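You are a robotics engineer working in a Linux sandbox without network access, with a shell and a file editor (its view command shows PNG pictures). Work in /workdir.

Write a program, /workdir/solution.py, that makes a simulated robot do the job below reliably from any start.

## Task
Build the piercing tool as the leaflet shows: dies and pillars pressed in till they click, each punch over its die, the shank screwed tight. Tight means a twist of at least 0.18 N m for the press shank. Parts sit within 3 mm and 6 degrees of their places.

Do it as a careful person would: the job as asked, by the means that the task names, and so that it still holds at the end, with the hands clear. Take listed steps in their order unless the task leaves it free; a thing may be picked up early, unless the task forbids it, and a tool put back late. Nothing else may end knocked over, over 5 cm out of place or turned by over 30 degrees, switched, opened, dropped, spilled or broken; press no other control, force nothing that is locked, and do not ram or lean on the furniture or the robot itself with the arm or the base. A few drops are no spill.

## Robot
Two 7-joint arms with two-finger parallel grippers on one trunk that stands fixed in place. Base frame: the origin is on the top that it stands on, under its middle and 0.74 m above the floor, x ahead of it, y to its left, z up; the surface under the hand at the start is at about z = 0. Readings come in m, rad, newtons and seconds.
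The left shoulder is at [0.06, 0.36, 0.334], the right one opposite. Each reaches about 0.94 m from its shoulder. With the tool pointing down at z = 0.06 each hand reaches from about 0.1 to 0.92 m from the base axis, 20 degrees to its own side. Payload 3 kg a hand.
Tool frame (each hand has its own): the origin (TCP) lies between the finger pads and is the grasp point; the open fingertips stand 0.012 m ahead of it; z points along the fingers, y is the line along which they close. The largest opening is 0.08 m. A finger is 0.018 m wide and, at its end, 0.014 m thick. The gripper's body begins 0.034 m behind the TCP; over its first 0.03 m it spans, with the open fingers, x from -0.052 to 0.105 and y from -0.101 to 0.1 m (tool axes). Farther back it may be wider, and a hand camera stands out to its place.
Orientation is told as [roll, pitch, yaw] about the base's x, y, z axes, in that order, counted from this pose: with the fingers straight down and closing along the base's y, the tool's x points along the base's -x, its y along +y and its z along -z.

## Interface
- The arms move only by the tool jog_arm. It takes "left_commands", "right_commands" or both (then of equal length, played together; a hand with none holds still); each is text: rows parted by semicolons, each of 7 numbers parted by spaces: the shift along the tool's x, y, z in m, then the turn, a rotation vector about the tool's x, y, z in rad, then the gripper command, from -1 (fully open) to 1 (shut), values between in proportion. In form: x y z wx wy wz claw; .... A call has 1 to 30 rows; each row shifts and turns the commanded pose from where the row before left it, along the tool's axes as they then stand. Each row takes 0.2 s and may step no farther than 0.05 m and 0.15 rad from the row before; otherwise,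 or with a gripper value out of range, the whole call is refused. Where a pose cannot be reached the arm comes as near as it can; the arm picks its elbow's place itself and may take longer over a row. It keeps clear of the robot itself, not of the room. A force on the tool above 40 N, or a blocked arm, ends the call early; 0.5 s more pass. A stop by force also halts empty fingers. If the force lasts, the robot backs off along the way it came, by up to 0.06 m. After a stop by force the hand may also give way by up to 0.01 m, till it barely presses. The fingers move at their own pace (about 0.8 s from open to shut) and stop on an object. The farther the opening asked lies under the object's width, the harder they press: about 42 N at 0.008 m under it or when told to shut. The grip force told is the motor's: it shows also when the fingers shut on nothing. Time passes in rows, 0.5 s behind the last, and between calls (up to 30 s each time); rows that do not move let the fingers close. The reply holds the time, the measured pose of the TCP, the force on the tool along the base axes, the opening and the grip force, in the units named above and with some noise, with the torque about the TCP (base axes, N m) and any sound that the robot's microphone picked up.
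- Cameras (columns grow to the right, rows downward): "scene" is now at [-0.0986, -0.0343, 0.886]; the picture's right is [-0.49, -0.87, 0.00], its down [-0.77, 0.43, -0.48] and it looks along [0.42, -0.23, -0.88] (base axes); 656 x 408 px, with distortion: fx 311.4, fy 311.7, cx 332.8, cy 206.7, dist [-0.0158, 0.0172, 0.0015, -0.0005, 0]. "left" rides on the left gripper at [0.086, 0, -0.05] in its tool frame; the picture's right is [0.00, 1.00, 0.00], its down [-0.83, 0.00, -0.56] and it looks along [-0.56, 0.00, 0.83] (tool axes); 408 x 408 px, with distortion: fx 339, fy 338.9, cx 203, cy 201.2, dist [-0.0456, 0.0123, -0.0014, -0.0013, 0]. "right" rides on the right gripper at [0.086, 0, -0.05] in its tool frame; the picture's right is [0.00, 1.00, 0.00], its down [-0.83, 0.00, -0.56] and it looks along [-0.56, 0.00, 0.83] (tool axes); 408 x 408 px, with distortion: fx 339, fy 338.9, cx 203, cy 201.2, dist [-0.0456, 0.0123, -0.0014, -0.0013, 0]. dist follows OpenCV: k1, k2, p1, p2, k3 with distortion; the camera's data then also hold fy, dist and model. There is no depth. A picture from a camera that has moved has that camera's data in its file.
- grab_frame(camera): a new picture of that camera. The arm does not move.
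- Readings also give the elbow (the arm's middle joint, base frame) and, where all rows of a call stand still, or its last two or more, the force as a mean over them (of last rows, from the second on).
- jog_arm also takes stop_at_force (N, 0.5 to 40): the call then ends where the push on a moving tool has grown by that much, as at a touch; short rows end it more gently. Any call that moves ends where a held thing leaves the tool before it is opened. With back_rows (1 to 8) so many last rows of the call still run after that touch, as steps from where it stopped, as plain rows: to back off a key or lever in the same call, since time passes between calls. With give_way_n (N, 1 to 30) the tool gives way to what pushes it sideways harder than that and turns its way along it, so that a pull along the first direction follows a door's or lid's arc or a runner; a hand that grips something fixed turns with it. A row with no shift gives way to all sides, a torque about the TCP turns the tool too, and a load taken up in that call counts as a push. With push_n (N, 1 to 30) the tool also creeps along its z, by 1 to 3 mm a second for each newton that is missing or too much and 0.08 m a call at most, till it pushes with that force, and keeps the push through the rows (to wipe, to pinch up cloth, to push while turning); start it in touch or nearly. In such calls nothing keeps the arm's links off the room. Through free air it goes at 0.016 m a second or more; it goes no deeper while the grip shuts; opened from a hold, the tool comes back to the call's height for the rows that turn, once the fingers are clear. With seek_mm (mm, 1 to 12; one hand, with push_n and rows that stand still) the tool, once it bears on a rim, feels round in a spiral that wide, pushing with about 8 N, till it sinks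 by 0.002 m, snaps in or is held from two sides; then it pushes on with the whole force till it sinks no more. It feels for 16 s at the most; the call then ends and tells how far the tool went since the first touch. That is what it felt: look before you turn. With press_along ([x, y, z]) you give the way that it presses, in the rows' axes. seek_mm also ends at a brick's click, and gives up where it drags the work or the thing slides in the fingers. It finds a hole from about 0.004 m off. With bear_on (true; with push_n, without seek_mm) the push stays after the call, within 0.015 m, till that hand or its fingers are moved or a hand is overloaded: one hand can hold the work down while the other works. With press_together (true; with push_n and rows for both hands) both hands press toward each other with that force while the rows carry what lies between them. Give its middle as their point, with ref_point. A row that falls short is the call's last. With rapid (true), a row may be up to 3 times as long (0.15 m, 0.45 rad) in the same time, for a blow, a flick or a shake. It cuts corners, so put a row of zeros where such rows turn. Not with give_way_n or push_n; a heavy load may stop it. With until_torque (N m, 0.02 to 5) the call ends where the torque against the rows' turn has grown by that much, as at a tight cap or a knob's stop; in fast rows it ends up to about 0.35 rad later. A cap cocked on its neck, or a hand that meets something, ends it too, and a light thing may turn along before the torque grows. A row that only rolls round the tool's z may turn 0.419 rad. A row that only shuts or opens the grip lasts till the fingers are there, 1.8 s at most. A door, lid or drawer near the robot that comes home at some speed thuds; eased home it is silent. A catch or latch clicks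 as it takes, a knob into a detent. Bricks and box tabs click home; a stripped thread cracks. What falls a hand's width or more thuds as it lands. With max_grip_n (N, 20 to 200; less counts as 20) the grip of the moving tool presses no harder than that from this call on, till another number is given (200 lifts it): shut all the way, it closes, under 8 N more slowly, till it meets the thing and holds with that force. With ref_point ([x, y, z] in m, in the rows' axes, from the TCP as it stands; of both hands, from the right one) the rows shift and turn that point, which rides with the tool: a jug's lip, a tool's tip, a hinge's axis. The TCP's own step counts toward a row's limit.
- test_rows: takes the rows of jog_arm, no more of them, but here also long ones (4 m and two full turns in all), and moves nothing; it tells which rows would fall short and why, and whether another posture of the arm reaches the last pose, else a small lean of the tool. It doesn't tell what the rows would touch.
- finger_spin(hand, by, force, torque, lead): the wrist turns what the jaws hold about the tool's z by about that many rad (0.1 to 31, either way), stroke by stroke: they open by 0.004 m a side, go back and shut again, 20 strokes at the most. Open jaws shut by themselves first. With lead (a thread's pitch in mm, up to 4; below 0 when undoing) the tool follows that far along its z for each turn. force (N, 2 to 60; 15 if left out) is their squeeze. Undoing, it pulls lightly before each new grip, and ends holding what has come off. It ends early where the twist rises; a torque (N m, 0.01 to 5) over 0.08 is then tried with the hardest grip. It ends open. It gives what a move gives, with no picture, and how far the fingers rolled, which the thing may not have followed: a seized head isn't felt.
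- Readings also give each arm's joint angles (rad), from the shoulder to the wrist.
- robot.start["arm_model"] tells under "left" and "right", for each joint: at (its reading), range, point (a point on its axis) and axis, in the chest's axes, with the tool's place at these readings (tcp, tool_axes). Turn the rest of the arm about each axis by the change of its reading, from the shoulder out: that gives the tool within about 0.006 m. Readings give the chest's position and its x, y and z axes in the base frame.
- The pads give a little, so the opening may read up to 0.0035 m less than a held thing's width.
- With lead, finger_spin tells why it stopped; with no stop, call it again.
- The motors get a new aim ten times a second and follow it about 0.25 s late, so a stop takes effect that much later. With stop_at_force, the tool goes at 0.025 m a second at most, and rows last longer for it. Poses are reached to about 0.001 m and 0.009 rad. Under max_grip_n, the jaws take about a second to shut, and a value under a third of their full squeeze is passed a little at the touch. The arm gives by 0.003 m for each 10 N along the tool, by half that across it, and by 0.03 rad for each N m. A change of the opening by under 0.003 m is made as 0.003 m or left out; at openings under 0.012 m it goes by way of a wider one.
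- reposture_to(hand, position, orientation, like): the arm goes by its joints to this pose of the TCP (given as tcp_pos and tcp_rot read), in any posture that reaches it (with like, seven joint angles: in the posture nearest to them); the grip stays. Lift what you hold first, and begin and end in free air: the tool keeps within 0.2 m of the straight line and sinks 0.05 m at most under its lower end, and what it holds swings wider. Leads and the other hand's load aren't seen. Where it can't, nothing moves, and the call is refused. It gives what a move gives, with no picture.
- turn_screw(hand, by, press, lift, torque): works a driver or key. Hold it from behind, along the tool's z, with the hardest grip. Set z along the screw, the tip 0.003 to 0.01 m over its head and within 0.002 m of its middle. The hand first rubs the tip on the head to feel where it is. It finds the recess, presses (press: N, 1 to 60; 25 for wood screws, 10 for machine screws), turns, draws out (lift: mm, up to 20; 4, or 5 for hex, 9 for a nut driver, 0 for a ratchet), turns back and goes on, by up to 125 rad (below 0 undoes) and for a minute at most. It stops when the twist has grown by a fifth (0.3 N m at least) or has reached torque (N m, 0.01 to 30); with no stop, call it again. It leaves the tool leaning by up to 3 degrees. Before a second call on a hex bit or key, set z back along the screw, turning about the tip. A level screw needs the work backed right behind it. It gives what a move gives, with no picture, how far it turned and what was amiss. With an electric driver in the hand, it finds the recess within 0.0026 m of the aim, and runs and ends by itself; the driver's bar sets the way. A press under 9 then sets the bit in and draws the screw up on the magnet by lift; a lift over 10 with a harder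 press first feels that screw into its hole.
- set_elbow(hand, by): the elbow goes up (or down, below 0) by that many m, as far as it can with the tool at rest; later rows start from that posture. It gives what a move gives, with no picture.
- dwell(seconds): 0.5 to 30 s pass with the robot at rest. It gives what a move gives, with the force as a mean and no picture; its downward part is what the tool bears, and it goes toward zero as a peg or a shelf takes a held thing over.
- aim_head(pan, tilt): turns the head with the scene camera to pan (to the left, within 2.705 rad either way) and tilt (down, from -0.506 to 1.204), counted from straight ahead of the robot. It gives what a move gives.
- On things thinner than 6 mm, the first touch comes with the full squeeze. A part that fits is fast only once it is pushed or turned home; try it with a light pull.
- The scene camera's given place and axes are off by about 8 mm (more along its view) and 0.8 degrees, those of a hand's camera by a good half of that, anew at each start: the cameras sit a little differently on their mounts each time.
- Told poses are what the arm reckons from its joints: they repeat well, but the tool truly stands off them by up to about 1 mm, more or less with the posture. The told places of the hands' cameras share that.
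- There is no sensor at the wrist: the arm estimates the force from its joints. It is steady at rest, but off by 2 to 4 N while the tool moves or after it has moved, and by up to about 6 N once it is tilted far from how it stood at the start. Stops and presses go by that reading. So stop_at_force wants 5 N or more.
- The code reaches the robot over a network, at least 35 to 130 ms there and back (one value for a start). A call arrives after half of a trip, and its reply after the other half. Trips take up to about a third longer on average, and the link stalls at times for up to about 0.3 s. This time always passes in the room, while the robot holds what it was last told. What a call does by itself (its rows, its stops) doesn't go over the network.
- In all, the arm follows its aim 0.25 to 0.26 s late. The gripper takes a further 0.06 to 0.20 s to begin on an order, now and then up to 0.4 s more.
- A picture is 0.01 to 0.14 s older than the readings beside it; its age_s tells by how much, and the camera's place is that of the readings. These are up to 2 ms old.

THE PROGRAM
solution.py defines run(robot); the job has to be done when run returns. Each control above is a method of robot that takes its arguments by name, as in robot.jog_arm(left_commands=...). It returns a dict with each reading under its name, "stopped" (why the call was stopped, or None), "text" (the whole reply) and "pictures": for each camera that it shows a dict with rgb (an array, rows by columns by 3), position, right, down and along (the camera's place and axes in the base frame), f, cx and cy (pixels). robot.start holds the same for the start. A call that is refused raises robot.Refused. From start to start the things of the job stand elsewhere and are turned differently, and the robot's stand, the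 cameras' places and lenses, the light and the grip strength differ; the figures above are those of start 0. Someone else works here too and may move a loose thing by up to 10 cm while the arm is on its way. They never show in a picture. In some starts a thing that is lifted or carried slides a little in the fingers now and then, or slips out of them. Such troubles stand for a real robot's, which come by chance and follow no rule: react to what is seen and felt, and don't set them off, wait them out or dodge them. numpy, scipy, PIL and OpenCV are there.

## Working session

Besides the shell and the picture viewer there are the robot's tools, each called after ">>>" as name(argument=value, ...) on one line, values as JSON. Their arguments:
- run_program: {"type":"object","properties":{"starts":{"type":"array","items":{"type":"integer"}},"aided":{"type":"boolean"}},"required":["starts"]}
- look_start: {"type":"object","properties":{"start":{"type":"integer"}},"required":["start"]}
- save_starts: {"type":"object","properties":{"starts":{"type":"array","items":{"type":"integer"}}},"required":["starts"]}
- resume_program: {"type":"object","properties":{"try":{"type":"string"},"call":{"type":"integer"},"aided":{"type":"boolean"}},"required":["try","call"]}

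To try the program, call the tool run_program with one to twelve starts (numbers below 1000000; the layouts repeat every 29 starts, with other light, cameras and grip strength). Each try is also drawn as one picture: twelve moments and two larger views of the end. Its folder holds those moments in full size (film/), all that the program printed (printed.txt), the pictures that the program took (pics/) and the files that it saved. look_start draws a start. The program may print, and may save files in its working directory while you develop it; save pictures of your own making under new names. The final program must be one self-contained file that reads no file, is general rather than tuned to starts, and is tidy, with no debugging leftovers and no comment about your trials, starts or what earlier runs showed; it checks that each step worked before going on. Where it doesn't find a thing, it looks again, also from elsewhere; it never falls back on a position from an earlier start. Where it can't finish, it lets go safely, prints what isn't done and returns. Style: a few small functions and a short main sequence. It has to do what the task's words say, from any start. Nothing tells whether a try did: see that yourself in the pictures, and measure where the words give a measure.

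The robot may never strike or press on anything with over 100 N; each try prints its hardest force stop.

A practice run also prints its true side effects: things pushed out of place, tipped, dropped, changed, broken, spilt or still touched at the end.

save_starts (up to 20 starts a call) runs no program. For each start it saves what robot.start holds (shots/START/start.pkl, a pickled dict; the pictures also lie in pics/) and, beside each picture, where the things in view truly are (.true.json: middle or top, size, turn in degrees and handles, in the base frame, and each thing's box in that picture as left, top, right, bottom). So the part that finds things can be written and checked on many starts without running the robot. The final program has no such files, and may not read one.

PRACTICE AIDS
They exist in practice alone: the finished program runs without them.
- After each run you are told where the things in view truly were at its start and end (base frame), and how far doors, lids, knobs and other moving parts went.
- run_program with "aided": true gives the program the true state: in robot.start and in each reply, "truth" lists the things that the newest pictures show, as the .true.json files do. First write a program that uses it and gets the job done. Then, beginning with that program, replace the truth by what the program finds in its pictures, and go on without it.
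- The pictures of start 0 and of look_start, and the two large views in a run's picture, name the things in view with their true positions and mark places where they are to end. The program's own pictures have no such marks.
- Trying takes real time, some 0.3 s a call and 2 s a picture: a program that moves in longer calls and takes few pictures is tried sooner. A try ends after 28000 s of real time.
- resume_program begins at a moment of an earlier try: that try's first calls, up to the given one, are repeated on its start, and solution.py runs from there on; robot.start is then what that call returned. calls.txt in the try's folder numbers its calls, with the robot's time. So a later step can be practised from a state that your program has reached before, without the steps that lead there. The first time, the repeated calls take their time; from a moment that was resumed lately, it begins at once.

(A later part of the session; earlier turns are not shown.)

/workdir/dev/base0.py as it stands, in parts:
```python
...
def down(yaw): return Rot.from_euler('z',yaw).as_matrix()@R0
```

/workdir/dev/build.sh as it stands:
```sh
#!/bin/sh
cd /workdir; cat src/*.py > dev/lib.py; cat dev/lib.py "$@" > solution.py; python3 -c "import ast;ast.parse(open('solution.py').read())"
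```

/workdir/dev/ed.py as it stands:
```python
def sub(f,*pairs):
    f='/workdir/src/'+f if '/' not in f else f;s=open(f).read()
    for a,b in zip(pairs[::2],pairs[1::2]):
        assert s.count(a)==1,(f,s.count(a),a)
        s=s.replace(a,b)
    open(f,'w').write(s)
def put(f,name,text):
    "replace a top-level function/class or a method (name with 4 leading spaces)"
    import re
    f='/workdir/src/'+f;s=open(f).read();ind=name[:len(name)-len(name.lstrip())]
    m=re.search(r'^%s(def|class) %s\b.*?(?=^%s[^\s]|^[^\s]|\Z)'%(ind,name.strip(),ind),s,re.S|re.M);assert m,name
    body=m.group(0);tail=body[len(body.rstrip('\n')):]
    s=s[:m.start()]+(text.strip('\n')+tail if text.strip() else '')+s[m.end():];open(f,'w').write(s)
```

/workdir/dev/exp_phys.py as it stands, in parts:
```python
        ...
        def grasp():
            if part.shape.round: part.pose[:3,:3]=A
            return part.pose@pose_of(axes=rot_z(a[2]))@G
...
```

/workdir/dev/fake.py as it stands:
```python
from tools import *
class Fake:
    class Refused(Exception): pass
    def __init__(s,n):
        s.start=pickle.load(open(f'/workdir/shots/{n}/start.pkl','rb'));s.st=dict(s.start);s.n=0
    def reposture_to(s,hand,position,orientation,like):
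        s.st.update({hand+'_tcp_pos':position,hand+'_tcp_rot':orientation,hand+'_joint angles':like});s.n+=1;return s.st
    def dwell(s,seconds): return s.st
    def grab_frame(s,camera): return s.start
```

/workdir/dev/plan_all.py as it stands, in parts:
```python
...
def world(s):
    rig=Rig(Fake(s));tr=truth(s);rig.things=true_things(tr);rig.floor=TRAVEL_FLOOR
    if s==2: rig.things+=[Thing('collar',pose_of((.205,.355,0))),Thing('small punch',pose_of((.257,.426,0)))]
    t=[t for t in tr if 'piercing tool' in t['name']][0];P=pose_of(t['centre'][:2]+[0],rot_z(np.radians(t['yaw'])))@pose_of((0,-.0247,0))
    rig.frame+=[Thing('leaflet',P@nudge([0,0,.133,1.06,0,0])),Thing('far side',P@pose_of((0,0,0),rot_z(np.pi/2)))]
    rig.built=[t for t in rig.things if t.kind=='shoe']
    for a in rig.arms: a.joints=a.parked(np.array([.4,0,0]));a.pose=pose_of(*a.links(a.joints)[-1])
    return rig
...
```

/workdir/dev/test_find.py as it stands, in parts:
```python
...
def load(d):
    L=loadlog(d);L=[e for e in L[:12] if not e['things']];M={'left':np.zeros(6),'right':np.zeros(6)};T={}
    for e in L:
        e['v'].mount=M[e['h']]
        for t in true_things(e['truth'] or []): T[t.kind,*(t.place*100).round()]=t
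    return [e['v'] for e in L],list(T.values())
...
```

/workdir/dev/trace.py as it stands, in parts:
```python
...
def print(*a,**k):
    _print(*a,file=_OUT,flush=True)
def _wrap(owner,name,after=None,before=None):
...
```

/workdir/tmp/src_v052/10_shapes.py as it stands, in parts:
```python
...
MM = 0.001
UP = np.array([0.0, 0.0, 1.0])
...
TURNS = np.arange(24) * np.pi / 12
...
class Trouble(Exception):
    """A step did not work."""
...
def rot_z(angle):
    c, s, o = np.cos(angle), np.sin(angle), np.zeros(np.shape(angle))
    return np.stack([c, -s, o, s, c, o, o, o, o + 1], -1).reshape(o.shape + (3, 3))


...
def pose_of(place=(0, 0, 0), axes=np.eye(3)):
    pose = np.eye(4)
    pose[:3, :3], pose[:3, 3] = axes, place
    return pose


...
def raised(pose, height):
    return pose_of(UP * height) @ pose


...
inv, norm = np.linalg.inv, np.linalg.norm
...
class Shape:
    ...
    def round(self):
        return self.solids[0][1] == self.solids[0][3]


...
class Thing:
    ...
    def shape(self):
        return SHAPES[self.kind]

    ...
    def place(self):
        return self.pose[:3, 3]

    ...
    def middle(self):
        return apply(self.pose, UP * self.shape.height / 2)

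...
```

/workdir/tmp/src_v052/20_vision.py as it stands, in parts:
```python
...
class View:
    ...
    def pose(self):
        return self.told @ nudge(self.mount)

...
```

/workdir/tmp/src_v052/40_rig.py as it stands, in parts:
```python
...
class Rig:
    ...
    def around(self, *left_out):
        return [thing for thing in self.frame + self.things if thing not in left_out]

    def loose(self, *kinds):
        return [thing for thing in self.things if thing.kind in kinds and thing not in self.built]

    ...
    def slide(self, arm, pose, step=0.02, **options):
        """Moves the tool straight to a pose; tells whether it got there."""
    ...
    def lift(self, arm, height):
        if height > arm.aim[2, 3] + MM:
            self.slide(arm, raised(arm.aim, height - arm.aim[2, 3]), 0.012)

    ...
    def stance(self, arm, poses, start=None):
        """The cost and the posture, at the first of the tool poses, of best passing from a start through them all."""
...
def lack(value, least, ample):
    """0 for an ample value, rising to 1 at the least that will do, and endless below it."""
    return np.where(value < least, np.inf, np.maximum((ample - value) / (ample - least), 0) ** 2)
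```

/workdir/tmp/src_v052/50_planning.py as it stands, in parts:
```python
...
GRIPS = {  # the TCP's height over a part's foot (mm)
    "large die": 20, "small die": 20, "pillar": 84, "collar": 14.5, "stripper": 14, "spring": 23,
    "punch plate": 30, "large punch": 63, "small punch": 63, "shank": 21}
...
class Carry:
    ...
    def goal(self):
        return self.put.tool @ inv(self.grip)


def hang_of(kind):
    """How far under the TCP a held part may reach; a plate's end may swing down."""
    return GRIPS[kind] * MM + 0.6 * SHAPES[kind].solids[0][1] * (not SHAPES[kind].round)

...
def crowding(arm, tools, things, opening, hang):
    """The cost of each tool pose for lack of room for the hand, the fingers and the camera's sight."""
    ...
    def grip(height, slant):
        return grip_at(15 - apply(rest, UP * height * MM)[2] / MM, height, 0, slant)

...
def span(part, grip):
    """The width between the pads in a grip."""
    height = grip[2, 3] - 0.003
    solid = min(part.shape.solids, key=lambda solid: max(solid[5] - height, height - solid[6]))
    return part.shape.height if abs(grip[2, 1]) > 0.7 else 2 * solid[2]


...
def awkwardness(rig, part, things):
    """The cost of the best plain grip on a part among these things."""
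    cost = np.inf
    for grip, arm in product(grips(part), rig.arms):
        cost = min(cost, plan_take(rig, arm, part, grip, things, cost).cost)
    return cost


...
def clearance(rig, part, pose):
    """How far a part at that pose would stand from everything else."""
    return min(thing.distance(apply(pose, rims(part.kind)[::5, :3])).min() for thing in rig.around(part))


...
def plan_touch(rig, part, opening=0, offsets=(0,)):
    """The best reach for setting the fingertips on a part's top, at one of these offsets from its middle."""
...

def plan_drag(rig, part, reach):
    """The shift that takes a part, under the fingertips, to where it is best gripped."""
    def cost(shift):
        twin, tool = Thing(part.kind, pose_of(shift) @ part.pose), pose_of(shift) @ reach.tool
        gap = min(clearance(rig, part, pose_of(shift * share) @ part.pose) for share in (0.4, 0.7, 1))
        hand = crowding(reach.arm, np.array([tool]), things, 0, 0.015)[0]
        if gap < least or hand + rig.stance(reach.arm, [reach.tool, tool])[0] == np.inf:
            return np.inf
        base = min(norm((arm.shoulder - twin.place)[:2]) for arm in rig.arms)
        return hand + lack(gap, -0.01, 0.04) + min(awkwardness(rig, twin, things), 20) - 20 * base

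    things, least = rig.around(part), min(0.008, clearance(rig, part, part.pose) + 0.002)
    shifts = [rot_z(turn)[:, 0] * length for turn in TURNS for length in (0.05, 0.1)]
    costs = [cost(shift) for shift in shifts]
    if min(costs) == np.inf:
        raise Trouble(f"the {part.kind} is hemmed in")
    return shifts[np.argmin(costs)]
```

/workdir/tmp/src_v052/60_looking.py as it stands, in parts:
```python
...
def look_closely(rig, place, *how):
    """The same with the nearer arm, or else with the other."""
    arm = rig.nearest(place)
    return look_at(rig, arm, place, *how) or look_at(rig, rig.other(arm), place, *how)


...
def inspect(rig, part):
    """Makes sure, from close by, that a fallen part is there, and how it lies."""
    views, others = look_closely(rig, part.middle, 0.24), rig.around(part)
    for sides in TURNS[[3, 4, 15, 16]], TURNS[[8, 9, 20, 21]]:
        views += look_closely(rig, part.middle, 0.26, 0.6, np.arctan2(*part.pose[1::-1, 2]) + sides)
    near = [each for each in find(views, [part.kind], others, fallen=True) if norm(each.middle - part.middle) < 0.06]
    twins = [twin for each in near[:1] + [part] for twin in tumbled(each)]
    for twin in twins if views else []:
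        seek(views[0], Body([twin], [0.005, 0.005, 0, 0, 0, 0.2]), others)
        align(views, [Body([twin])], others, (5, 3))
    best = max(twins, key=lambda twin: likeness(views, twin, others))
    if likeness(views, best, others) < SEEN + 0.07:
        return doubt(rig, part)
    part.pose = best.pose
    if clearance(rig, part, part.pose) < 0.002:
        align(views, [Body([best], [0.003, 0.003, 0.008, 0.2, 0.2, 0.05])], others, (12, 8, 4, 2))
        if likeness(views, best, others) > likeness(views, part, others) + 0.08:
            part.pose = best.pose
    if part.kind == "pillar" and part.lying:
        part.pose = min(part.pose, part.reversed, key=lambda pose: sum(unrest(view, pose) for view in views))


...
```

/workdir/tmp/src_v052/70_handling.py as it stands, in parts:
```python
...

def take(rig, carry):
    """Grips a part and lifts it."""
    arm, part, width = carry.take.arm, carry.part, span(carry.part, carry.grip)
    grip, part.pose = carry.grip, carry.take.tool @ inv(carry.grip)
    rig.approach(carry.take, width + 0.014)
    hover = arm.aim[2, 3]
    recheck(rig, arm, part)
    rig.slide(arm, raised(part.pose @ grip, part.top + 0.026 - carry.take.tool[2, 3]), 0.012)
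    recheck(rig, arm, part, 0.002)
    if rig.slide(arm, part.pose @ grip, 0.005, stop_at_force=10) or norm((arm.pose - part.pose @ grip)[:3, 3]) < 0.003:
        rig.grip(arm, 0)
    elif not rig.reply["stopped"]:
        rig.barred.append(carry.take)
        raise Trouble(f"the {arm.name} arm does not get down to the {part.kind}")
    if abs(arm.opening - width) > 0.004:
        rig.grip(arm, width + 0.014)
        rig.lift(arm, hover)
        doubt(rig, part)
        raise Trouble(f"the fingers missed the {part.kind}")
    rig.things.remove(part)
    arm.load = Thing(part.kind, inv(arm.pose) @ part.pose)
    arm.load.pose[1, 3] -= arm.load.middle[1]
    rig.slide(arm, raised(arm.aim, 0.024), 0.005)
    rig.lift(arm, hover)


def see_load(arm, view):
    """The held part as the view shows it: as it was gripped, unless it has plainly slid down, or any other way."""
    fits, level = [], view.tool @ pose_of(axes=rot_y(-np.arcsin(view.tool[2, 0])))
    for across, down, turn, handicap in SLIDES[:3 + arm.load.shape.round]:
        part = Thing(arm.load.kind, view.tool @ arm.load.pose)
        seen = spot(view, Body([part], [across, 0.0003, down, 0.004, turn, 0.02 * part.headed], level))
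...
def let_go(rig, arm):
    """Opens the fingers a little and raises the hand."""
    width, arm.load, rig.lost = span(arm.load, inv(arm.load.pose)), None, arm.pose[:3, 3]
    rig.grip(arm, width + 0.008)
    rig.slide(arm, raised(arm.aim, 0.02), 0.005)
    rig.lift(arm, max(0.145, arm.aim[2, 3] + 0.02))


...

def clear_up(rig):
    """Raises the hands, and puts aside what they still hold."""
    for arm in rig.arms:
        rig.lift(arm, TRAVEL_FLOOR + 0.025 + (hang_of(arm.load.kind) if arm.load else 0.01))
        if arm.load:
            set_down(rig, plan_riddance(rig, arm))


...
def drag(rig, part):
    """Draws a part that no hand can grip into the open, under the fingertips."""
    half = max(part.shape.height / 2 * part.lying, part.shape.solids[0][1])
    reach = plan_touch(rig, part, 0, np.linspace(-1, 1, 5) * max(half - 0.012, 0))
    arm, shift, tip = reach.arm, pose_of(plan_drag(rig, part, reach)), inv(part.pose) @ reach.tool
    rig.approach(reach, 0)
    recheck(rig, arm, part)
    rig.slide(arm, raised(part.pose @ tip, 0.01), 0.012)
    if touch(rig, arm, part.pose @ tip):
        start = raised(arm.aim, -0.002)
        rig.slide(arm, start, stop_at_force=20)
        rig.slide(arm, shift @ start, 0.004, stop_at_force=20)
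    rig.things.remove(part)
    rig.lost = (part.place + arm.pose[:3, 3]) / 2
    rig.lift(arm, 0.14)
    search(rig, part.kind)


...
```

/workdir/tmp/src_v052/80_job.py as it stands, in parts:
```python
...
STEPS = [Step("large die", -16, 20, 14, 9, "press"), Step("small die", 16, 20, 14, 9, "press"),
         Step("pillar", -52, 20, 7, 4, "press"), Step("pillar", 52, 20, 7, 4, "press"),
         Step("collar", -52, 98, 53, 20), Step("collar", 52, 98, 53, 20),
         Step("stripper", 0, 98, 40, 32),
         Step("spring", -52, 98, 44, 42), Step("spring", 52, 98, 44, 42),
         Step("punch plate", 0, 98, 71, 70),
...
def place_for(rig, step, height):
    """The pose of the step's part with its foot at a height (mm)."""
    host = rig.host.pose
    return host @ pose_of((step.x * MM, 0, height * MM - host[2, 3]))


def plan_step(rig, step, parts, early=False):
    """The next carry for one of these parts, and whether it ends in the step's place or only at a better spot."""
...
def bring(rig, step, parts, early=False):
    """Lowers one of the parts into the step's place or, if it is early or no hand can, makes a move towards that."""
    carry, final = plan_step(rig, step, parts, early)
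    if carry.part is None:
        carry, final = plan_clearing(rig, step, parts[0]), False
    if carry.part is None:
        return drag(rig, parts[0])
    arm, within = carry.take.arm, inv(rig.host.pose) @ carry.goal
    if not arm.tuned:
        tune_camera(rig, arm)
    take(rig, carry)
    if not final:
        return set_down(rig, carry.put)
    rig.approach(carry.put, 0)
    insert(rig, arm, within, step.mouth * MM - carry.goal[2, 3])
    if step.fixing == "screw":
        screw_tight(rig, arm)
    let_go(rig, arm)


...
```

```bash
cd /workdir/dev && python3 - <<'E'
from ed import *
put('50_planning.py','plan_drag','''def plan_drag(rig, part, reach, opening=0):
    """The shift along the top that takes a part to where it is best gripped; None if it is hemmed in."""
    def cost(shift):
        moves = np.array([pose_of(shift * share) for share in (0.4, 0.7, 1)])
        twin, tools = Thing(part.kind, moves[-1] @ part.pose), moves @ reach.tool
        gap = min(clearance(rig, part, pose) for pose in moves @ part.pose)
        hand = crowding(reach.arm, tools, things, opening, 0.015).mean()
        if gap < least or hand + rig.stance(reach.arm, [reach.tool, tools[-1]])[0] == np.inf:
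            return np.inf
        base = min(norm((arm.shoulder - twin.place)[:2]) for arm in rig.arms)
        return hand + lack(gap, -0.01, 0.04) + min(awkwardness(rig, twin, things), 20) - 20 * base

    things, least = rig.around(part), min(0.008, clearance(rig, part, part.pose) + 0.002)
    shifts = [rot_z(turn)[:, 0] * length for turn in TURNS for length in (0.05, 0.1)]
    costs = [cost(shift) for shift in shifts]
    return shifts[np.argmin(costs)] if min(costs) < np.inf else None
''')
sub('70_handling.py','''def take(rig, carry):
    """Grips a part and lifts it."""
''','''def grasp(rig, carry):
    """Grips a part where it stands; tells the height from which the hand came down."""
''','''    arm.load.pose[1, 3] -= arm.load.middle[1]
    rig.slide(arm, raised(arm.aim, 0.024), 0.005)
    rig.lift(arm, hover)
''','''    arm.load.pose[1, 3] -= arm.load.middle[1]
    return hover


def take(rig, carry):
    """Grips a part and lifts it."""
    arm, hover = carry.take.arm, grasp(rig, carry)
    rig.slide(arm, raised(arm.aim, 0.024), 0.005)
    rig.lift(arm, hover)
''','''def clear_up(rig):''','''def shove(rig, carry):
    """Moves a part that the pads hold only by their corners into the open, just clear of the top, if there is a way."""
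    arm, part = carry.take.arm, carry.part
    if (shift := plan_drag(rig, part, carry.take, span(part, carry.grip) + 0.008)) is None:
        return False
    grasp(rig, carry)
    for move in UP * 0.003, shift, -UP * 0.003:
        rig.slide(arm, pose_of(move) @ arm.aim, 0.002, stop_at_force=10)
    part.pose[:2, 3] = (arm.pose @ arm.load.pose)[:2, 3]
    let_go(rig, arm)
    rig.things.append(part)
    return True


def clear_up(rig):''','''    arm, shift, tip = reach.arm, pose_of(plan_drag(rig, part, reach)), inv(part.pose) @ reach.tool
''','''    arm, shift, tip = reach.arm, plan_drag(rig, part, reach), inv(part.pose) @ reach.tool
    if shift is None:
        raise Trouble(f"the {part.kind} is hemmed in")
''','rig.slide(arm, shift @ start, 0.004','rig.slide(arm, pose_of(shift) @ start, 0.004')
sub('80_job.py','''    take(rig, carry)
''','''    if carry.by_corners and shove(rig, carry):
        return
    take(rig, carry)
''')
sub('50_planning.py','''        return self.put.tool @ inv(self.grip)
''','''        return self.put.tool @ inv(self.grip)

    @property
    def by_corners(self):
        return not self.part.lying and norm(self.grip[:2, 3]) > MM
''')
sub('60_looking.py','''    views, others = look_closely(rig, part.middle, 0.24), rig.around(part)
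''','''    views, others = look_closely(rig, part.middle, 0.24) or look_closely(rig, part.middle, 0.4), rig.around(part)
''')
E
cd .. && sh dev/build.sh dev/trace.py && cat dev/plan_all.py | head -60; cat dev/trace.py
```

```text
from fake import *
from plot import truth
import os
os.chdir('/workdir')
def world(s):
    rig=Rig(Fake(s));tr=truth(s);rig.things=true_things(tr);rig.floor=TRAVEL_FLOOR
    if s==2: rig.things+=[Thing('collar',pose_of((.205,.355,0))),Thing('small punch',pose_of((.257,.426,0)))]
    t=[t for t in tr if 'piercing tool' in t['name']][0];P=pose_of(t['centre'][:2]+[0],rot_z(np.radians(t['yaw'])))@pose_of((0,-.0247,0))
    rig.frame+=[Thing('leaflet',P@nudge([0,0,.133,1.06,0,0])),Thing('far side',P@pose_of((0,0,0),rot_z(np.pi/2)))]
    rig.built=[t for t in rig.things if t.kind=='shoe']
    for a in rig.arms: a.joints=a.parked(np.array([.4,0,0]));a.pose=pose_of(*a.links(a.joints)[-1])
    return rig
def tag(r,c): return '%s%.0f%s'%(r.arm.name[0],c,'/'*round(np.arccos(min(1,-r.tool[2,2]))/.25))
def move(rig,step,parts,early=False):
    o=''
    for _ in range(1 if early else 4):
        c,final=plan_step(rig,step,parts,early);part=c.part or parts[0]
        if c.part is None:
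            if step.kind!='stripper': o+='XXX';break
            try: r=plan_touch(rig,part,0,(0,-.03,.03,-.055,.055));sh=plan_drag(rig,part,r)
            except Trouble as t: o+=str(t);break
            o+='drag:%s@%.0f%s>'%(tag(r,r.cost),1e3*(inv(part.pose)@r.tool)[0,3],(sh@part.pose[:3,:3]*1e3)[:2].round());part.pose=pose_of(sh)@part.pose
        else:
            o+=tag(c.take,c.cost);part.pose=c.goal
            if final: break
            o+='>'
    return part,o
if __name__=='__main__':
  for s in sys.argv[1:]:
    rig=world(int(s.rstrip('abcd')));t0=time.time();out=[]
    if not s.isdigit():
        for t in rig.things: t.pose[:2,3]+=np.random.default_rng(ord(s[-1])).normal(0,.001,2)
    stack=list(rig.built)
    for step in STEPS:
        for part in rig.loose(step.kind):
            if awkwardness(rig,part,rig.frame+stack)==np.inf: out.append('['+step.kind+' '+move(rig,step,[part],True)[1]+']')
        stack.append(Thing(step.kind,place_for(rig,step,step.seat)))
    out.append('%.0fs'%(time.time()-t0))
    for step in STEPS:
        parts=rig.loose(step.kind);seat=place_for(rig,step,step.seat)
        if not parts: o='-';part=Thing(step.kind,seat);rig.things.append(part)
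        else: part,o=move(rig,step,parts)
        part.pose=seat;rig.built.append(part)
        if step.fixing=='press':
            try: r=plan_touch(rig,part);o+='p'+tag(r,r.cost)
            except Trouble: o+='pXXX'
        out.append(o)
    print(s,*out,'%.0fs'%(time.time()-t0),flush=True)


# ---- development trace (not part of the final program)
import pickle as _pickle, time as _time, re as _re, traceback as _tb
np.set_printoptions(suppress=True,linewidth=200)
_LOG=[];_RIG=[]
_OUT=open('trace.txt','w');_print=print
def print(*a,**k):
    _print(*a,file=_OUT,flush=True)
def _wrap(owner,name,after=None,before=None):
    f=owner[name] if isinstance(owner,dict) else getattr(owner,name)
    def g(*a,**k):
        if before: before(*a,**k)
        r=f(*a,**k)
        if after: after(r,*a,**k)
        return r
    if isinstance(owner,dict): owner[name]=g
    else: setattr(owner,name,g)
_N=[0]
def _call(r,rig,control,**k):
    _N[0]+=1;rep=rig.reply
    if control=='dwell' and not rep.get('heard'): return
    arm=rig.arms[k.get('hand','left' if 'left_commands' in k else 'right')=='right']
    extra={q:v for q,v in rep.items() if not any(q.startswith(p) for p in('left','right','chest','head','text','time','truth','pictures','stops so','stopped in','hardest')) and v is not None}
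    if 'stopped' in extra: extra['stopped']=_re.sub(r'; the commanded pose.*','',extra['stopped']).replace('the force on the tool changed by as much as was asked','force')
    if control=='reposture_to' and abs(arm.joints-k['like']).max()>.15: extra['OFF']=(arm.joints.round(2).tolist(),np.round(k['like'],2).tolist())
    if control=='finger_spin': extra['q']=arm.joints.round(2).tolist()
    foot=' foot %s'%((arm.pose@arm.load.pose)[:3,3]*1e3).round(1) if arm.load else ''
    print('    #%d %s %s t%.0f'%(_N[0],control[:3],arm.name[0],rep['time']),(arm.pose[:3,3]*1e3).round(1),'F',arm.force,'w%.1f'%(arm.opening*1e3)+foot,'sl%.2f'%arm.slack(arm.joints),extra or '')
_wrap(Rig,'call',_call)
def _look(rig,arm):
    rig.call('dwell',seconds=.5);r=rig.robot.grab_frame(camera=arm.name);_N[0]+=1;v=View(r['pictures'][arm.name],arm);v.n=len(_LOG);p=dict(r['pictures'][arm.name])
    p['rgb']=cv2.imencode('.png',np.asarray(p['rgb'],np.uint8))[1]
    _LOG.append(dict(call=_N[0],h=arm.name,pic=p,tool=arm.pose.copy(),camera=arm.camera,opening=arm.opening,mount=arm.mount.copy(),truth=r.get('truth'),things=[(t.kind,t.pose.copy()) for t in rig.things],frame=[(t.kind,t.pose.copy()) for t in rig.frame],built=[rig.things.index(t) for t in rig.built if t in rig.things],load=arm.load and (arm.load.kind,arm.load.pose.copy()),spots=[]))
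    return v
Rig.look=_look
def _spot(r,view,body,others=()):
    if _Q[0]: return
    print('   spot v%d'%view.n,body.things[0].kind,'%.2f'%r,(body.shift*1e3).round(1));_LOG[view.n]['spots']+=[(t.kind,t.pose.copy()) for t in body.things]
_Q=[0];_G=globals()
_wrap(_G,'spot',_spot)
def _cal(r,views,things,others):
    _Q[0]=0;print('  cal',[t.kind for t in things],{id(v.mount):(v.mount*1e3).round(1) for v in views}.values(),np.round([support([v],things[:1]) for v in views],2))
_wrap(_G,'calibrate',_cal,lambda *a:_Q.__setitem__(0,1))
_wrap(_G,'find',lambda r,*a,**k:r and print('  find',[(t.kind,round(float(likeness(a[0],t,a[2])),2),(t.place*1e3).round().tolist(),round(float(np.degrees(np.arccos(np.clip(t.pose[2,2],-1,1)))))) for t in r]))
_wrap(_G,'take_stock',lambda r,rig,v,**k:print('  missing',missing(rig)))
_wrap(_G,'fit',None,lambda rig,step,*a:print('==',step.kind,step.x,'call',_N[0],'cpu%.0f'%_time.process_time()))
_wrap(_G,'take',None,lambda rig,c:print('  take',c.take.arm.name,c.part.kind,(c.part.place*1e3).round(1),'slant %.2f'%np.arcsin(c.take.tool[2,0]),'cost %.1f+%.1f'%(c.take.cost,c.put.cost)))
for _n in('screw_again','plan_clearing','set_down','drag','press','inspect','search','follow_tool','withdraw'): _wrap(_G,_n,None,lambda *a,n=_n:print('  >>',n,'#%d'%_N[0]))
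_wrap(_G,'height_off',lambda r,*a:print('  seated %.1f'%(r*1e3)))
def _state(rig):
    return dict(arms=[{**vars(a),'load':a.load and (a.load.kind,a.load.pose)} for a in rig.arms],things=[(t.kind,t.pose) for t in rig.things],frame=[(t.kind,t.pose) for t in rig.frame],built=[rig.things.index(t) for t in rig.built if t in rig.things],rest={k:v for k,v in vars(rig).items() if k not in('arms','things','frame','built','robot','reply','tried','barred','doubted','dice')},last=_LAST[:])
_STATES={};_LAST=[]
def _keep(key): _STATES[key]=_pickle.dumps(_state(_RIG[0]))
_wrap(Rig,'call',None,lambda rig,control,**k:_LAST.__setitem__(slice(None),[control,k]))
_wrap(Rig,'travel',None,lambda rig,arm,goal:setattr(rig,'dbg_goal',(arm.name,goal)))
_wrap(_G,'fit',None,lambda rig,*a:_N[0] in _STATES or _keep(_N[0]))
_wrap(Rig,'__init__',lambda r,rig,robot:_RIG.append(rig))
_init=Trouble.__init__
Trouble.__init__=lambda s,*a:(print('!! #%d'%_N[0],*a),_keep('T%d'%_N[0]),_init(s,*a))[2]
def _restore(rig,st):
    rig.things=[Thing(*t) for t in st['things']];rig.frame=[Thing(*t) for t in st['frame']];rig.built=[rig.things[i] for i in st['built']];vars(rig).update(st['rest']);rig.arms=[];rig.tried=[];rig.barred=[];rig.doubted=[];rig.dice=np.random.default_rng(0)
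    for d in st['arms']:
        a=Arm.__new__(Arm);vars(a).update(d);a.load=a.load and Thing(*a.load);rig.arms.append(a)
def _resume(folder,call):
    st=_pickle.loads(_pickle.load(open(f'/workdir/runs/{folder}/states.pkl','rb'))[call]);_N[0]=int(str(call).strip('T'))
    def init(rig,robot):
        rig.robot,rig.reply=robot,robot.start;_restore(rig,st);_RIG.append(rig)
    Rig.__init__=init;_G['survey']=lambda rig:None;del STEPS[:len(st['built'])-1]
_run=run
def run(robot):
    try: _run(robot)
    except Exception: print(_tb.format_exc());raise
    finally: _pickle.dump(_LOG,open('log.pkl','wb'));_pickle.dump(_STATES,open('states.pkl','wb'));print('end cpu%.0f'%_time.process_time());_OUT.close()
```

```bash
cd /workdir/dev && nproc && cat > plan_corner.py <<'E'
from plan_all import *
for s in sys.argv[1:]:
    rig=world(int(s));out=[];stack=list(rig.built);t0=time.time()
    for step in STEPS:
        for part in rig.loose(step.kind):
            for _ in range(3):
                if awkwardness(rig,part,rig.frame+stack)<np.inf: break
                c,final=plan_step(rig,step,[part],True)
                if c.part is None:
                    r=plan_touch(rig,part,0,np.linspace(-1,1,5)*max(part.shape.solids[0][1]-.012,0));sh=plan_drag(rig,part,r);out.append(f'{part.kind} drag {sh if sh is None else sh.round(3)}')
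                elif c.by_corners:
                    sh=plan_drag(rig,part,c.take,span(part,c.grip)+.008);out.append(f'{part.kind}@{part.place.round(3)} corner {norm(c.grip[:2,3])*1e3:.0f} {sh if sh is None else sh.round(3)}')
                else: sh=None;out.append(f'{part.kind} relay')
                if sh is not None: part.pose=pose_of(sh)@part.pose
                elif c.part: part.pose=c.goal
        stack.append(Thing(step.kind,place_for(rig,step,step.seat)))
    print(s,out,'%.0fs'%(time.time()-t0),flush=True)
E
export OMP_NUM_THREADS=1 OPENBLAS_NUM_THREADS=1; echo 0 1 2 3 33 5 6 7 8 9 10 11 12 13 14 15 16 17 47 19 20 21 22 23 24 25 26 27 28 | xargs -n 4 -P 4 python3 plan_corner.py 2>&1 | sort -n
```

```text
2
0 [] 36s
1 [] 39s
2 ['spring@[0.167 0.309 0.   ] corner 14 [-0.  -0.1  0. ]'] 146s
3 [] 34s
5 [] 39s
6 ['stripper drag [ 0.097 -0.026  0.   ]'] 78s
7 [] 40s
8 [] 29s
9 [] 42s
10 [] 35s
11 [] 49s
12 ['shank@[ 0.146 -0.273  0.   ] corner 5 [0.087 0.05  0.   ]'] 81s
13 [] 30s
14 [] 36s
15 [] 36s
16 [] 29s
17 [] 38s
19 ['stripper drag [-0.   -0.05  0.  ]', 'stripper relay'] 61s
20 [] 36s
21 [] 27s
22 [] 36s
23 [] 26s
24 [] 37s
25 [] 35s
26 ['stripper drag [ 0.013 -0.048  0.   ]'] 63s
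27 [] 15s
28 [] 25s
33 [] 28s
47 ['stripper drag [-0.  -0.1  0. ]'] 72s
```

```bash
cd /workdir && cat > dev/exp_room.py <<'E'

_wrap(_G,'shove',lambda r,*a:print('  shoved',r),lambda rig,c:print('  >> shove',c.part.kind,(c.part.place*1e3).round(1),(c.grip[:3,3]*1e3).round(1)))
def fit(rig,step):
    for t in rig.loose(*GRIPS): print('  known',t.kind,(t.middle*1e3).round(1))
    raise Trouble('experiment ends')
E
sh dev/build.sh dev/trace.py dev/exp_room.py
```

```text
(no output)
```

>>> run_program(starts=[2003,89,118,70,99,77,84,76], aided=true)

```text
start 2003: the program ran to its end; ended at 196 s after 92 calls; force stops 0; side effects: none; picture: runs/053_start2003/film.png
truly, at the start (base frame, m): die shoe middle [0.268, 0.281, 0.01], turned 56.0 degrees; stripper collar middle [0.205, 0.355, 0.006], turned -57.0 degrees; blue die spring middle [0.167, 0.309, 0.014], turned -59.0 degrees; stripper collar middle [0.233, 0.096, 0.006], turned -103.0 degrees; blue die spring middle [0.438, 0.138, 0.014], turned -137.0 degrees; large piercing punch middle [0.394, 0.168, 0.031], turned -139.0 degrees; black stripper plate middle [0.111, 0.165, 0.005], turned -40.0 degrees; orange punch plate middle [0.312, 0.006, 0.018], turned 56.0 degrees; guide pillar middle [0.583, 0.389, 0.052], turned -130.0 degrees; guide pillar middle [0.549, 0.349, 0.052], turned -130.0 degrees; large die button middle [0.292, 0.133, 0.01], turned 59.0 degrees; small die button middle [0.518, 0.176, 0.01], turned -38.0 degrees; press shank middle [0.328, 0.464, 0.018], turned -156.0 degrees; piercing tool leaflet middle [0.521, -0.027, 0.133], turned -130.0 degrees; pillar and punch holder middle [0.532, 0.329, 0.012], turned -130.0 degrees; reducer leaflet middle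 [0.888, -0.04, 0.133], turned 45.0 degrees
truly, at the end (base frame, m): die shoe middle [0.268, 0.281, 0.01], turned 56.0 degrees; stripper collar middle [0.205, 0.355, 0.006], turned -57.0 degrees; blue die spring middle [0.168, 0.208, 0.014], turned -62.0 degrees; stripper collar middle [0.233, 0.096, 0.006], turned -103.0 degrees; blue die spring middle [0.438, 0.138, 0.014], turned -137.0 degrees; large piercing punch middle [0.394, 0.168, 0.031], turned -139.0 degrees; small piercing punch middle [0.257, 0.426, 0.031], turned -135.0 degrees; black stripper plate middle [0.111, 0.165, 0.005], turned -40.0 degrees; orange punch plate middle [0.312, 0.006, 0.018], turned 56.0 degrees; guide pillar middle [0.583, 0.389, 0.052], turned -130.0 degrees; guide pillar middle [0.549, 0.349, 0.052], turned -130.0 degrees; large die button middle [0.292, 0.133, 0.01], turned 59.0 degrees; small die button middle [0.518, 0.176, 0.01], turned -38.0 degrees; press shank middle [0.328, 0.464, 0.018], turned -156.0 degrees

start 89: the program ran to its end; ended at 195 s after 92 calls; force stops 0; side effects: none; picture: runs/053_start89/film.png
truly, at the start (base frame, m): die shoe middle [0.268, 0.281, 0.01], turned 56.0 degrees; stripper collar middle [0.205, 0.355, 0.006], turned -57.0 degrees; blue die spring middle [0.167, 0.309, 0.014], turned -59.0 degrees; stripper collar middle [0.233, 0.096, 0.006], turned -103.0 degrees; blue die spring middle [0.438, 0.138, 0.014], turned -137.0 degrees; large piercing punch middle [0.394, 0.168, 0.031], turned -139.0 degrees; black stripper plate middle [0.111, 0.165, 0.005], turned -40.0 degrees; orange punch plate middle [0.312, 0.006, 0.018], turned 56.0 degrees; guide pillar middle [0.583, 0.389, 0.052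], turned -130.0 degrees; guide pillar middle [0.549, 0.349, 0.052], turned -130.0 degrees; large die button middle [0.292, 0.133, 0.01], turned 59.0 degrees; small die button middle [0.518, 0.176, 0.01], turned -38.0 degrees; press shank middle [0.328, 0.464, 0.018], turned -156.0 degrees; piercing tool leaflet middle [0.521, -0.027, 0.133], turned -130.0 degrees; pillar and punch holder middle [0.532, 0.329, 0.012], turned -130.0 degrees
truly, at the end (base frame, m): die shoe middle [0.268, 0.281, 0.01], turned 56.0 degrees; stripper collar middle [0.205, 0.355, 0.006], turned -57.0 degrees; blue die spring middle [0.166, 0.211, 0.014], turned -63.0 degrees; stripper collar middle [0.233, 0.096, 0.006], turned -103.0 degrees; blue die spring middle [0.438, 0.138, 0.014], turned -137.0 degrees; large piercing punch middle [0.394, 0.168, 0.031], turned -139.0 degrees; small piercing punch middle [0.257, 0.426, 0.031], turned -135.0 degrees; black stripper plate middle [0.111, 0.165, 0.005], turned -40.0 degrees; orange punch plate middle [0.312, 0.006, 0.018], turned 56.0 degrees; guide pillar middle [0.583, 0.389, 0.052], turned -130.0 degrees; guide pillar middle [0.549, 0.349, 0.052], turned -130.0 degrees; large die button middle [0.292, 0.133, 0.01], turned 59.0 degrees; small die button middle [0.518, 0.176, 0.01], turned -38.0 degrees; press shank middle [0.328, 0.464, 0.018], turned -156.0 degrees

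start 118: the program ran to its end; ended at 193 s after 91 calls; force stops 0; side effects: none; picture: runs/053_start118/film.png
truly, at the start (base frame, m): die shoe middle [0.268, 0.281, 0.01], turned 56.0 degrees; stripper collar middle [0.205, 0.355, 0.006], turned -57.0 degrees; blue die spring middle [0.167, 0.309, 0.014], turned -59.0 degrees; stripper collar middle [0.233, 0.096, 0.006], turned -103.0 degrees; blue die spring middle [0.438, 0.138, 0.014], turned -137.0 degrees; large piercing punch middle [0.394, 0.168, 0.031], turned -139.0 degrees; black stripper plate middle [0.111, 0.165, 0.005], turned -40.0 degrees; orange punch plate middle [0.312, 0.006, 0.018], turned 56.0 degrees; guide pillar middle [0.583, 0.389, 0.052], turned -130.0 degrees; guide pillar middle [0.549, 0.349, 0.052], turned -130.0 degrees; large die button middle [0.292, 0.133, 0.01], turned 59.0 degrees; small die button middle [0.518, 0.176, 0.01], turned -38.0 degrees; press shank middle [0.328, 0.464, 0.018], turned -156.0 degrees; piercing tool leaflet middle [0.521, -0.027, 0.133], turned -130.0 degrees; pillar and punch holder middle [0.532, 0.329, 0.012], turned -130.0 degrees
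truly, at the end (base frame, m): die shoe middle [0.268, 0.281, 0.01], turned 56.0 degrees; stripper collar middle [0.205, 0.355, 0.006], turned -57.0 degrees; blue die spring middle [0.167, 0.208, 0.014], turned -61.0 degrees; stripper collar middle [0.233, 0.096, 0.006], turned -103.0 degrees; blue die spring middle [0.438, 0.138, 0.014], turned -137.0 degrees; large piercing punch middle [0.394, 0.168, 0.031], turned -139.0 degrees; small piercing punch middle [0.257, 0.426, 0.031], turned -135.0 degrees; black stripper plate middle [0.111, 0.165, 0.005], turned -40.0 degrees; orange punch plate middle [0.312, 0.006, 0.018], turned 56.0 degrees; guide pillar middle [0.583, 0.389, 0.052], turned -130.0 degrees; guide pillar middle [0.549, 0.349, 0.052], turned -130.0 degrees; large die button middle [0.292, 0.133, 0.01], turned 59.0 degrees; small die button middle [0.518, 0.176, 0.01], turned -38.0 degrees; press shank middle [0.328, 0.464, 0.018], turned -156.0 degrees

start 70: the program ran to its end; ended at 202 s after 97 calls; force stops 0; side effects: none; picture: runs/053_start70/film.png
truly, at the start (base frame, m): die shoe middle [0.354, -0.264, 0.01], turned -48.0 degrees; stripper collar middle [0.334, -0.37, 0.006], turned 57.0 degrees; blue die spring middle [0.541, -0.43, 0.014], turned -67.0 degrees; stripper collar middle [0.367, -0.496, 0.006], turned 149.0 degrees; blue die spring middle [0.482, -0.133, 0.014], turned -156.0 degrees; large piercing punch middle [0.066, -0.208, 0.031], turned -137.0 degrees; small piercing punch middle [0.371, -0.131, 0.031], turned -27.0 degrees; black stripper plate middle [0.246, -0.409, 0.005], turned -73.0 degrees; orange punch plate middle [0.535, -0.284, 0.018], turned 145.0 degrees; guide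 pillar middle [0.119, -0.044, 0.052], turned -53.0 degrees; guide pillar middle [0.15, -0.085, 0.052], turned -53.0 degrees; large die button middle [0.213, 0.138, 0.01], turned 159.0 degrees; small die button middle [0.282, -0.119, 0.01], turned 26.0 degrees; press shank middle [0.146, -0.273, 0.018], turned -96.0 degrees; piercing tool leaflet middle [0.591, -0.022, 0.133], turned -45.0 degrees
truly, at the end (base frame, m): die shoe middle [0.354, -0.264, 0.01], turned -48.0 degrees; stripper collar middle [0.334, -0.37, 0.006], turned 57.0 degrees; blue die spring middle [0.541, -0.43, 0.014], turned -67.0 degrees; stripper collar middle [0.367, -0.496, 0.006], turned 149.0 degrees; blue die spring middle [0.482, -0.133, 0.014], turned -156.0 degrees; large piercing punch middle [0.066, -0.208, 0.031], turned -137.0 degrees; small piercing punch middle [0.371, -0.131, 0.031], turned -27.0 degrees; black stripper plate middle [0.246, -0.409, 0.005], turned -73.0 degrees; orange punch plate middle [0.535, -0.284, 0.018], turned 145.0 degrees; guide pillar middle [0.119, -0.044, 0.052], turned -53.0 degrees; guide pillar middle [0.15, -0.085, 0.052], turned -53.0 degrees; large die button middle [0.213, 0.138, 0.01], turned 159.0 degrees; small die button middle [0.282, -0.119, 0.01], turned 26.0 degrees; press shank middle [0.18, -0.239, 0.018], turned -96.0 degrees

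start 99: the program ran to its end; ended at 207 s after 98 calls; force stops 0; side effects: none; picture: runs/053_start99/film.png
truly, at the start (base frame, m): die shoe middle [0.354, -0.264, 0.01], turned -48.0 degrees; stripper collar middle [0.334, -0.37, 0.006], turned 57.0 degrees; blue die spring middle [0.541, -0.43, 0.014], turned -67.0 degrees; stripper collar middle [0.367, -0.496, 0.006], turned 149.0 degrees; blue die spring middle [0.482, -0.133, 0.014], turned -156.0 degrees; large piercing punch middle [0.066, -0.208, 0.031], turned -137.0 degrees; small piercing punch middle [0.371, -0.131, 0.031], turned -27.0 degrees; black stripper plate middle [0.246, -0.409, 0.005], turned -73.0 degrees; orange punch plate middle [0.535, -0.284, 0.018], turned 145.0 degrees; guide pillar middle [0.119, -0.044, 0.052], turned -53.0 degrees; guide pillar middle [0.15, -0.085, 0.052], turned -53.0 degrees; large die button middle [0.213, 0.138, 0.01], turned 159.0 degrees; small die button middle [0.282, -0.119, 0.01], turned 26.0 degrees; press shank middle [0.146, -0.273, 0.018], turned -96.0 degrees; piercing tool leaflet middle [0.591, -0.022, 0.133], turned -45.0 degrees
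truly, at the end (base frame, m): die shoe middle [0.354, -0.264, 0.01], turned -48.0 degrees; stripper collar middle [0.334, -0.37, 0.006], turned 57.0 degrees; blue die spring middle [0.541, -0.43, 0.014], turned -67.0 degrees; stripper collar middle [0.367, -0.496, 0.006], turned 149.0 degrees; blue die spring middle [0.482, -0.133, 0.014], turned -156.0 degrees; large piercing punch middle [0.066, -0.208, 0.031], turned -137.0 degrees; small piercing punch middle [0.371, -0.131, 0.031], turned -27.0 degrees; black stripper plate middle [0.246, -0.409, 0.005], turned -73.0 degrees; orange punch plate middle [0.535, -0.284, 0.018], turned 145.0 degrees; guide pillar middle [0.119, -0.044, 0.052], turned -53.0 degrees; guide pillar middle [0.15, -0.085, 0.052], turned -53.0 degrees; large die button middle [0.213, 0.138, 0.01], turned 159.0 degrees; small die button middle [0.282, -0.119, 0.01], turned 26.0 degrees; press shank middle [0.182, -0.238, 0.018], turned -95.0 degrees

start 77: the program ran to its end; ended at 150 s after 66 calls; force stops 0; side effects: none; picture: runs/053_start77/film.png
truly, at the start (base frame, m): die shoe middle [0.271, 0.165, 0.01], turned -133.0 degrees; stripper collar middle [0.2, 0.073, 0.006], turned -47.0 degrees; blue die spring middle [0.218, 0.028, 0.014], turned -34.0 degrees; stripper collar middle [0.226, -0.045, 0.006], turned 104.0 degrees; blue die spring middle [0.287, 0.342, 0.014], turned 89.0 degrees; large piercing punch middle [0.363, 0.34, 0.031], turned -108.0 degrees; small piercing punch middle [0.471, 0.247, 0.031], turned -49.0 degrees; black stripper plate middle [0.169, 0.243, 0.005], turned -118.0 degrees; orange punch plate middle [0.127, -0.168, 0.018], turned -144.0 degrees; guide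 pillar middle [0.501, 0.37, 0.052], turned -132.0 degrees; guide pillar middle [0.466, 0.331, 0.052], turned -132.0 degrees; large die button middle [0.482, 0.199, 0.01], turned 35.0 degrees; small die button middle [0.137, 0.101, 0.01], turned -70.0 degrees; press shank middle [0.369, 0.108, 0.018], turned -73.0 degrees; piercing tool leaflet middle [0.529, -0.002, 0.133], turned -146.0 degrees; pillar and punch holder middle [0.449, 0.312, 0.012], turned -132.0 degrees
truly, at the end (base frame, m): die shoe middle [0.271, 0.165, 0.01], turned -133.0 degrees; stripper collar middle [0.2, 0.073, 0.006], turned -47.0 degrees; blue die spring middle [0.218, 0.028, 0.014], turned -34.0 degrees; stripper collar middle [0.226, -0.045, 0.006], turned 104.0 degrees; blue die spring middle [0.287, 0.342, 0.014], turned 89.0 degrees; large piercing punch middle [0.363, 0.34, 0.031], turned -108.0 degrees; small piercing punch middle [0.471, 0.247, 0.031], turned -49.0 degrees; black stripper plate middle [0.142, 0.147, 0.005], turned -117.0 degrees; orange punch plate middle [0.127, -0.168, 0.018], turned -144.0 degrees; guide pillar middle [0.501, 0.37, 0.052], turned -132.0 degrees; guide pillar middle [0.466, 0.331, 0.052], turned -132.0 degrees; large die button middle [0.482, 0.199, 0.01], turned 35.0 degrees; small die button middle [0.147, 0.092, 0.01], turned -60.0 degrees; press shank middle [0.369, 0.108, 0.018], turned -73.0 degrees

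start 84: the program ran to its end; ended at 150 s after 65 calls; force stops 0; side effects: none; picture: runs/053_start84/film.png
truly, at the start (base frame, m): die shoe middle [0.332, 0.233, 0.01], turned -135.0 degrees; stripper collar middle [0.243, 0.301, 0.006], turned 81.0 degrees; blue die spring middle [0.315, 0.374, 0.014], turned -28.0 degrees; stripper collar middle [0.35, 0.136, 0.006], turned 87.0 degrees; blue die spring middle [0.222, 0.108, 0.014], turned -115.0 degrees; large piercing punch middle [0.531, 0.493, 0.031], turned -53.0 degrees; small piercing punch middle [0.688, 0.335, 0.031], turned -29.0 degrees; black stripper plate middle [0.134, 0.185, 0.005], turned -140.0 degrees; orange punch plate middle [0.19, 0.01, 0.018], turned -52.0 degrees; guide pillar middle [0.535, 0.303, 0.052], turned -123.0 degrees; guide pillar middle [0.507, 0.26, 0.052], turned -123.0 degrees; large die button middle [0.48, 0.487, 0.01], turned 139.0 degrees; small die button middle [0.444, 0.318, 0.01], turned -133.0 degrees; press shank middle [0.639, 0.224, 0.018], turned -9.0 degrees; piercing tool leaflet middle [0.48, -0.022, 0.133], turned -136.0 degrees; pillar and punch holder middle [0.493, 0.238, 0.012], turned -123.0 degrees
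truly, at the end (base frame, m): die shoe middle [0.332, 0.233, 0.01], turned -135.0 degrees; stripper collar middle [0.243, 0.301, 0.006], turned 81.0 degrees; blue die spring middle [0.315, 0.374, 0.014], turned -28.0 degrees; stripper collar middle [0.35, 0.136, 0.006], turned 87.0 degrees; blue die spring middle [0.222, 0.108, 0.014], turned -115.0 degrees; large piercing punch middle [0.531, 0.493, 0.031], turned -53.0 degrees; small piercing punch middle [0.688, 0.335, 0.031], turned -29.0 degrees; black stripper plate middle [0.145, 0.139, 0.005], turned -138.0 degrees; orange punch plate middle [0.19, 0.01, 0.018], turned -52.0 degrees; guide pillar middle [0.535, 0.303, 0.052], turned -123.0 degrees; guide pillar middle [0.507, 0.26, 0.052], turned -123.0 degrees; large die button middle [0.48, 0.487, 0.01], turned 139.0 degrees; small die button middle [0.444, 0.318, 0.01], turned -133.0 degrees; press shank middle [0.639, 0.224, 0.018], turned -9.0 degrees

start 76: the program ran to its end; ended at 159 s after 67 calls; force stops 0; side effects: none; picture: runs/053_start76/film.png
truly, at the start (base frame, m): die shoe middle [0.418, 0.199, 0.01], turned -47.0 degrees; stripper collar middle [0.251, 0.023, 0.006], turned -107.0 degrees; blue die spring middle [0.24, 0.089, 0.014], turned 118.0 degrees; stripper collar middle [0.299, 0.353, 0.006], turned 154.0 degrees; blue die spring middle [0.147, 0.012, 0.014], turned -77.0 degrees; large piercing punch middle [0.575, 0.295, 0.031], turned -149.0 degrees; small piercing punch middle [0.152, 0.168, 0.031], turned -102.0 degrees; black stripper plate middle [0.194, 0.41, 0.005], turned 117.0 degrees; orange punch plate middle [-0.006, 0.192, 0.018], turned 114.0 degrees; guide pillar middle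 [0.568, 0.404, 0.052], turned -131.0 degrees; guide pillar middle [0.534, 0.364, 0.052], turned -131.0 degrees; large die button middle [0.527, 0.255, 0.01], turned 46.0 degrees; small die button middle [0.502, 0.537, 0.01], turned -163.0 degrees; press shank middle [0.313, 0.437, 0.018], turned -72.0 degrees; piercing tool leaflet middle [0.622, 0.088, 0.133], turned -136.0 degrees; pillar and punch holder middle [0.517, 0.345, 0.012], turned -131.0 degrees
truly, at the end (base frame, m): die shoe middle [0.418, 0.199, 0.01], turned -47.0 degrees; stripper collar middle [0.251, 0.023, 0.006], turned -107.0 degrees; blue die spring middle [0.24, 0.089, 0.014], turned 118.0 degrees; stripper collar middle [0.299, 0.353, 0.006], turned 154.0 degrees; blue die spring middle [0.147, 0.012, 0.014], turned -77.0 degrees; large piercing punch middle [0.575, 0.295, 0.031], turned -149.0 degrees; small piercing punch middle [0.152, 0.168, 0.031], turned -102.0 degrees; black stripper plate middle [0.201, 0.313, 0.005], turned 111.0 degrees; orange punch plate middle [-0.006, 0.192, 0.018], turned 114.0 degrees; guide pillar middle [0.568, 0.404, 0.052], turned -131.0 degrees; guide pillar middle [0.534, 0.364, 0.052], turned -131.0 degrees; large die button middle [0.527, 0.255, 0.01], turned 46.0 degrees; small die button middle [0.502, 0.537, 0.01], turned -163.0 degrees; press shank middle [0.313, 0.437, 0.018], turned -72.0 degrees
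```

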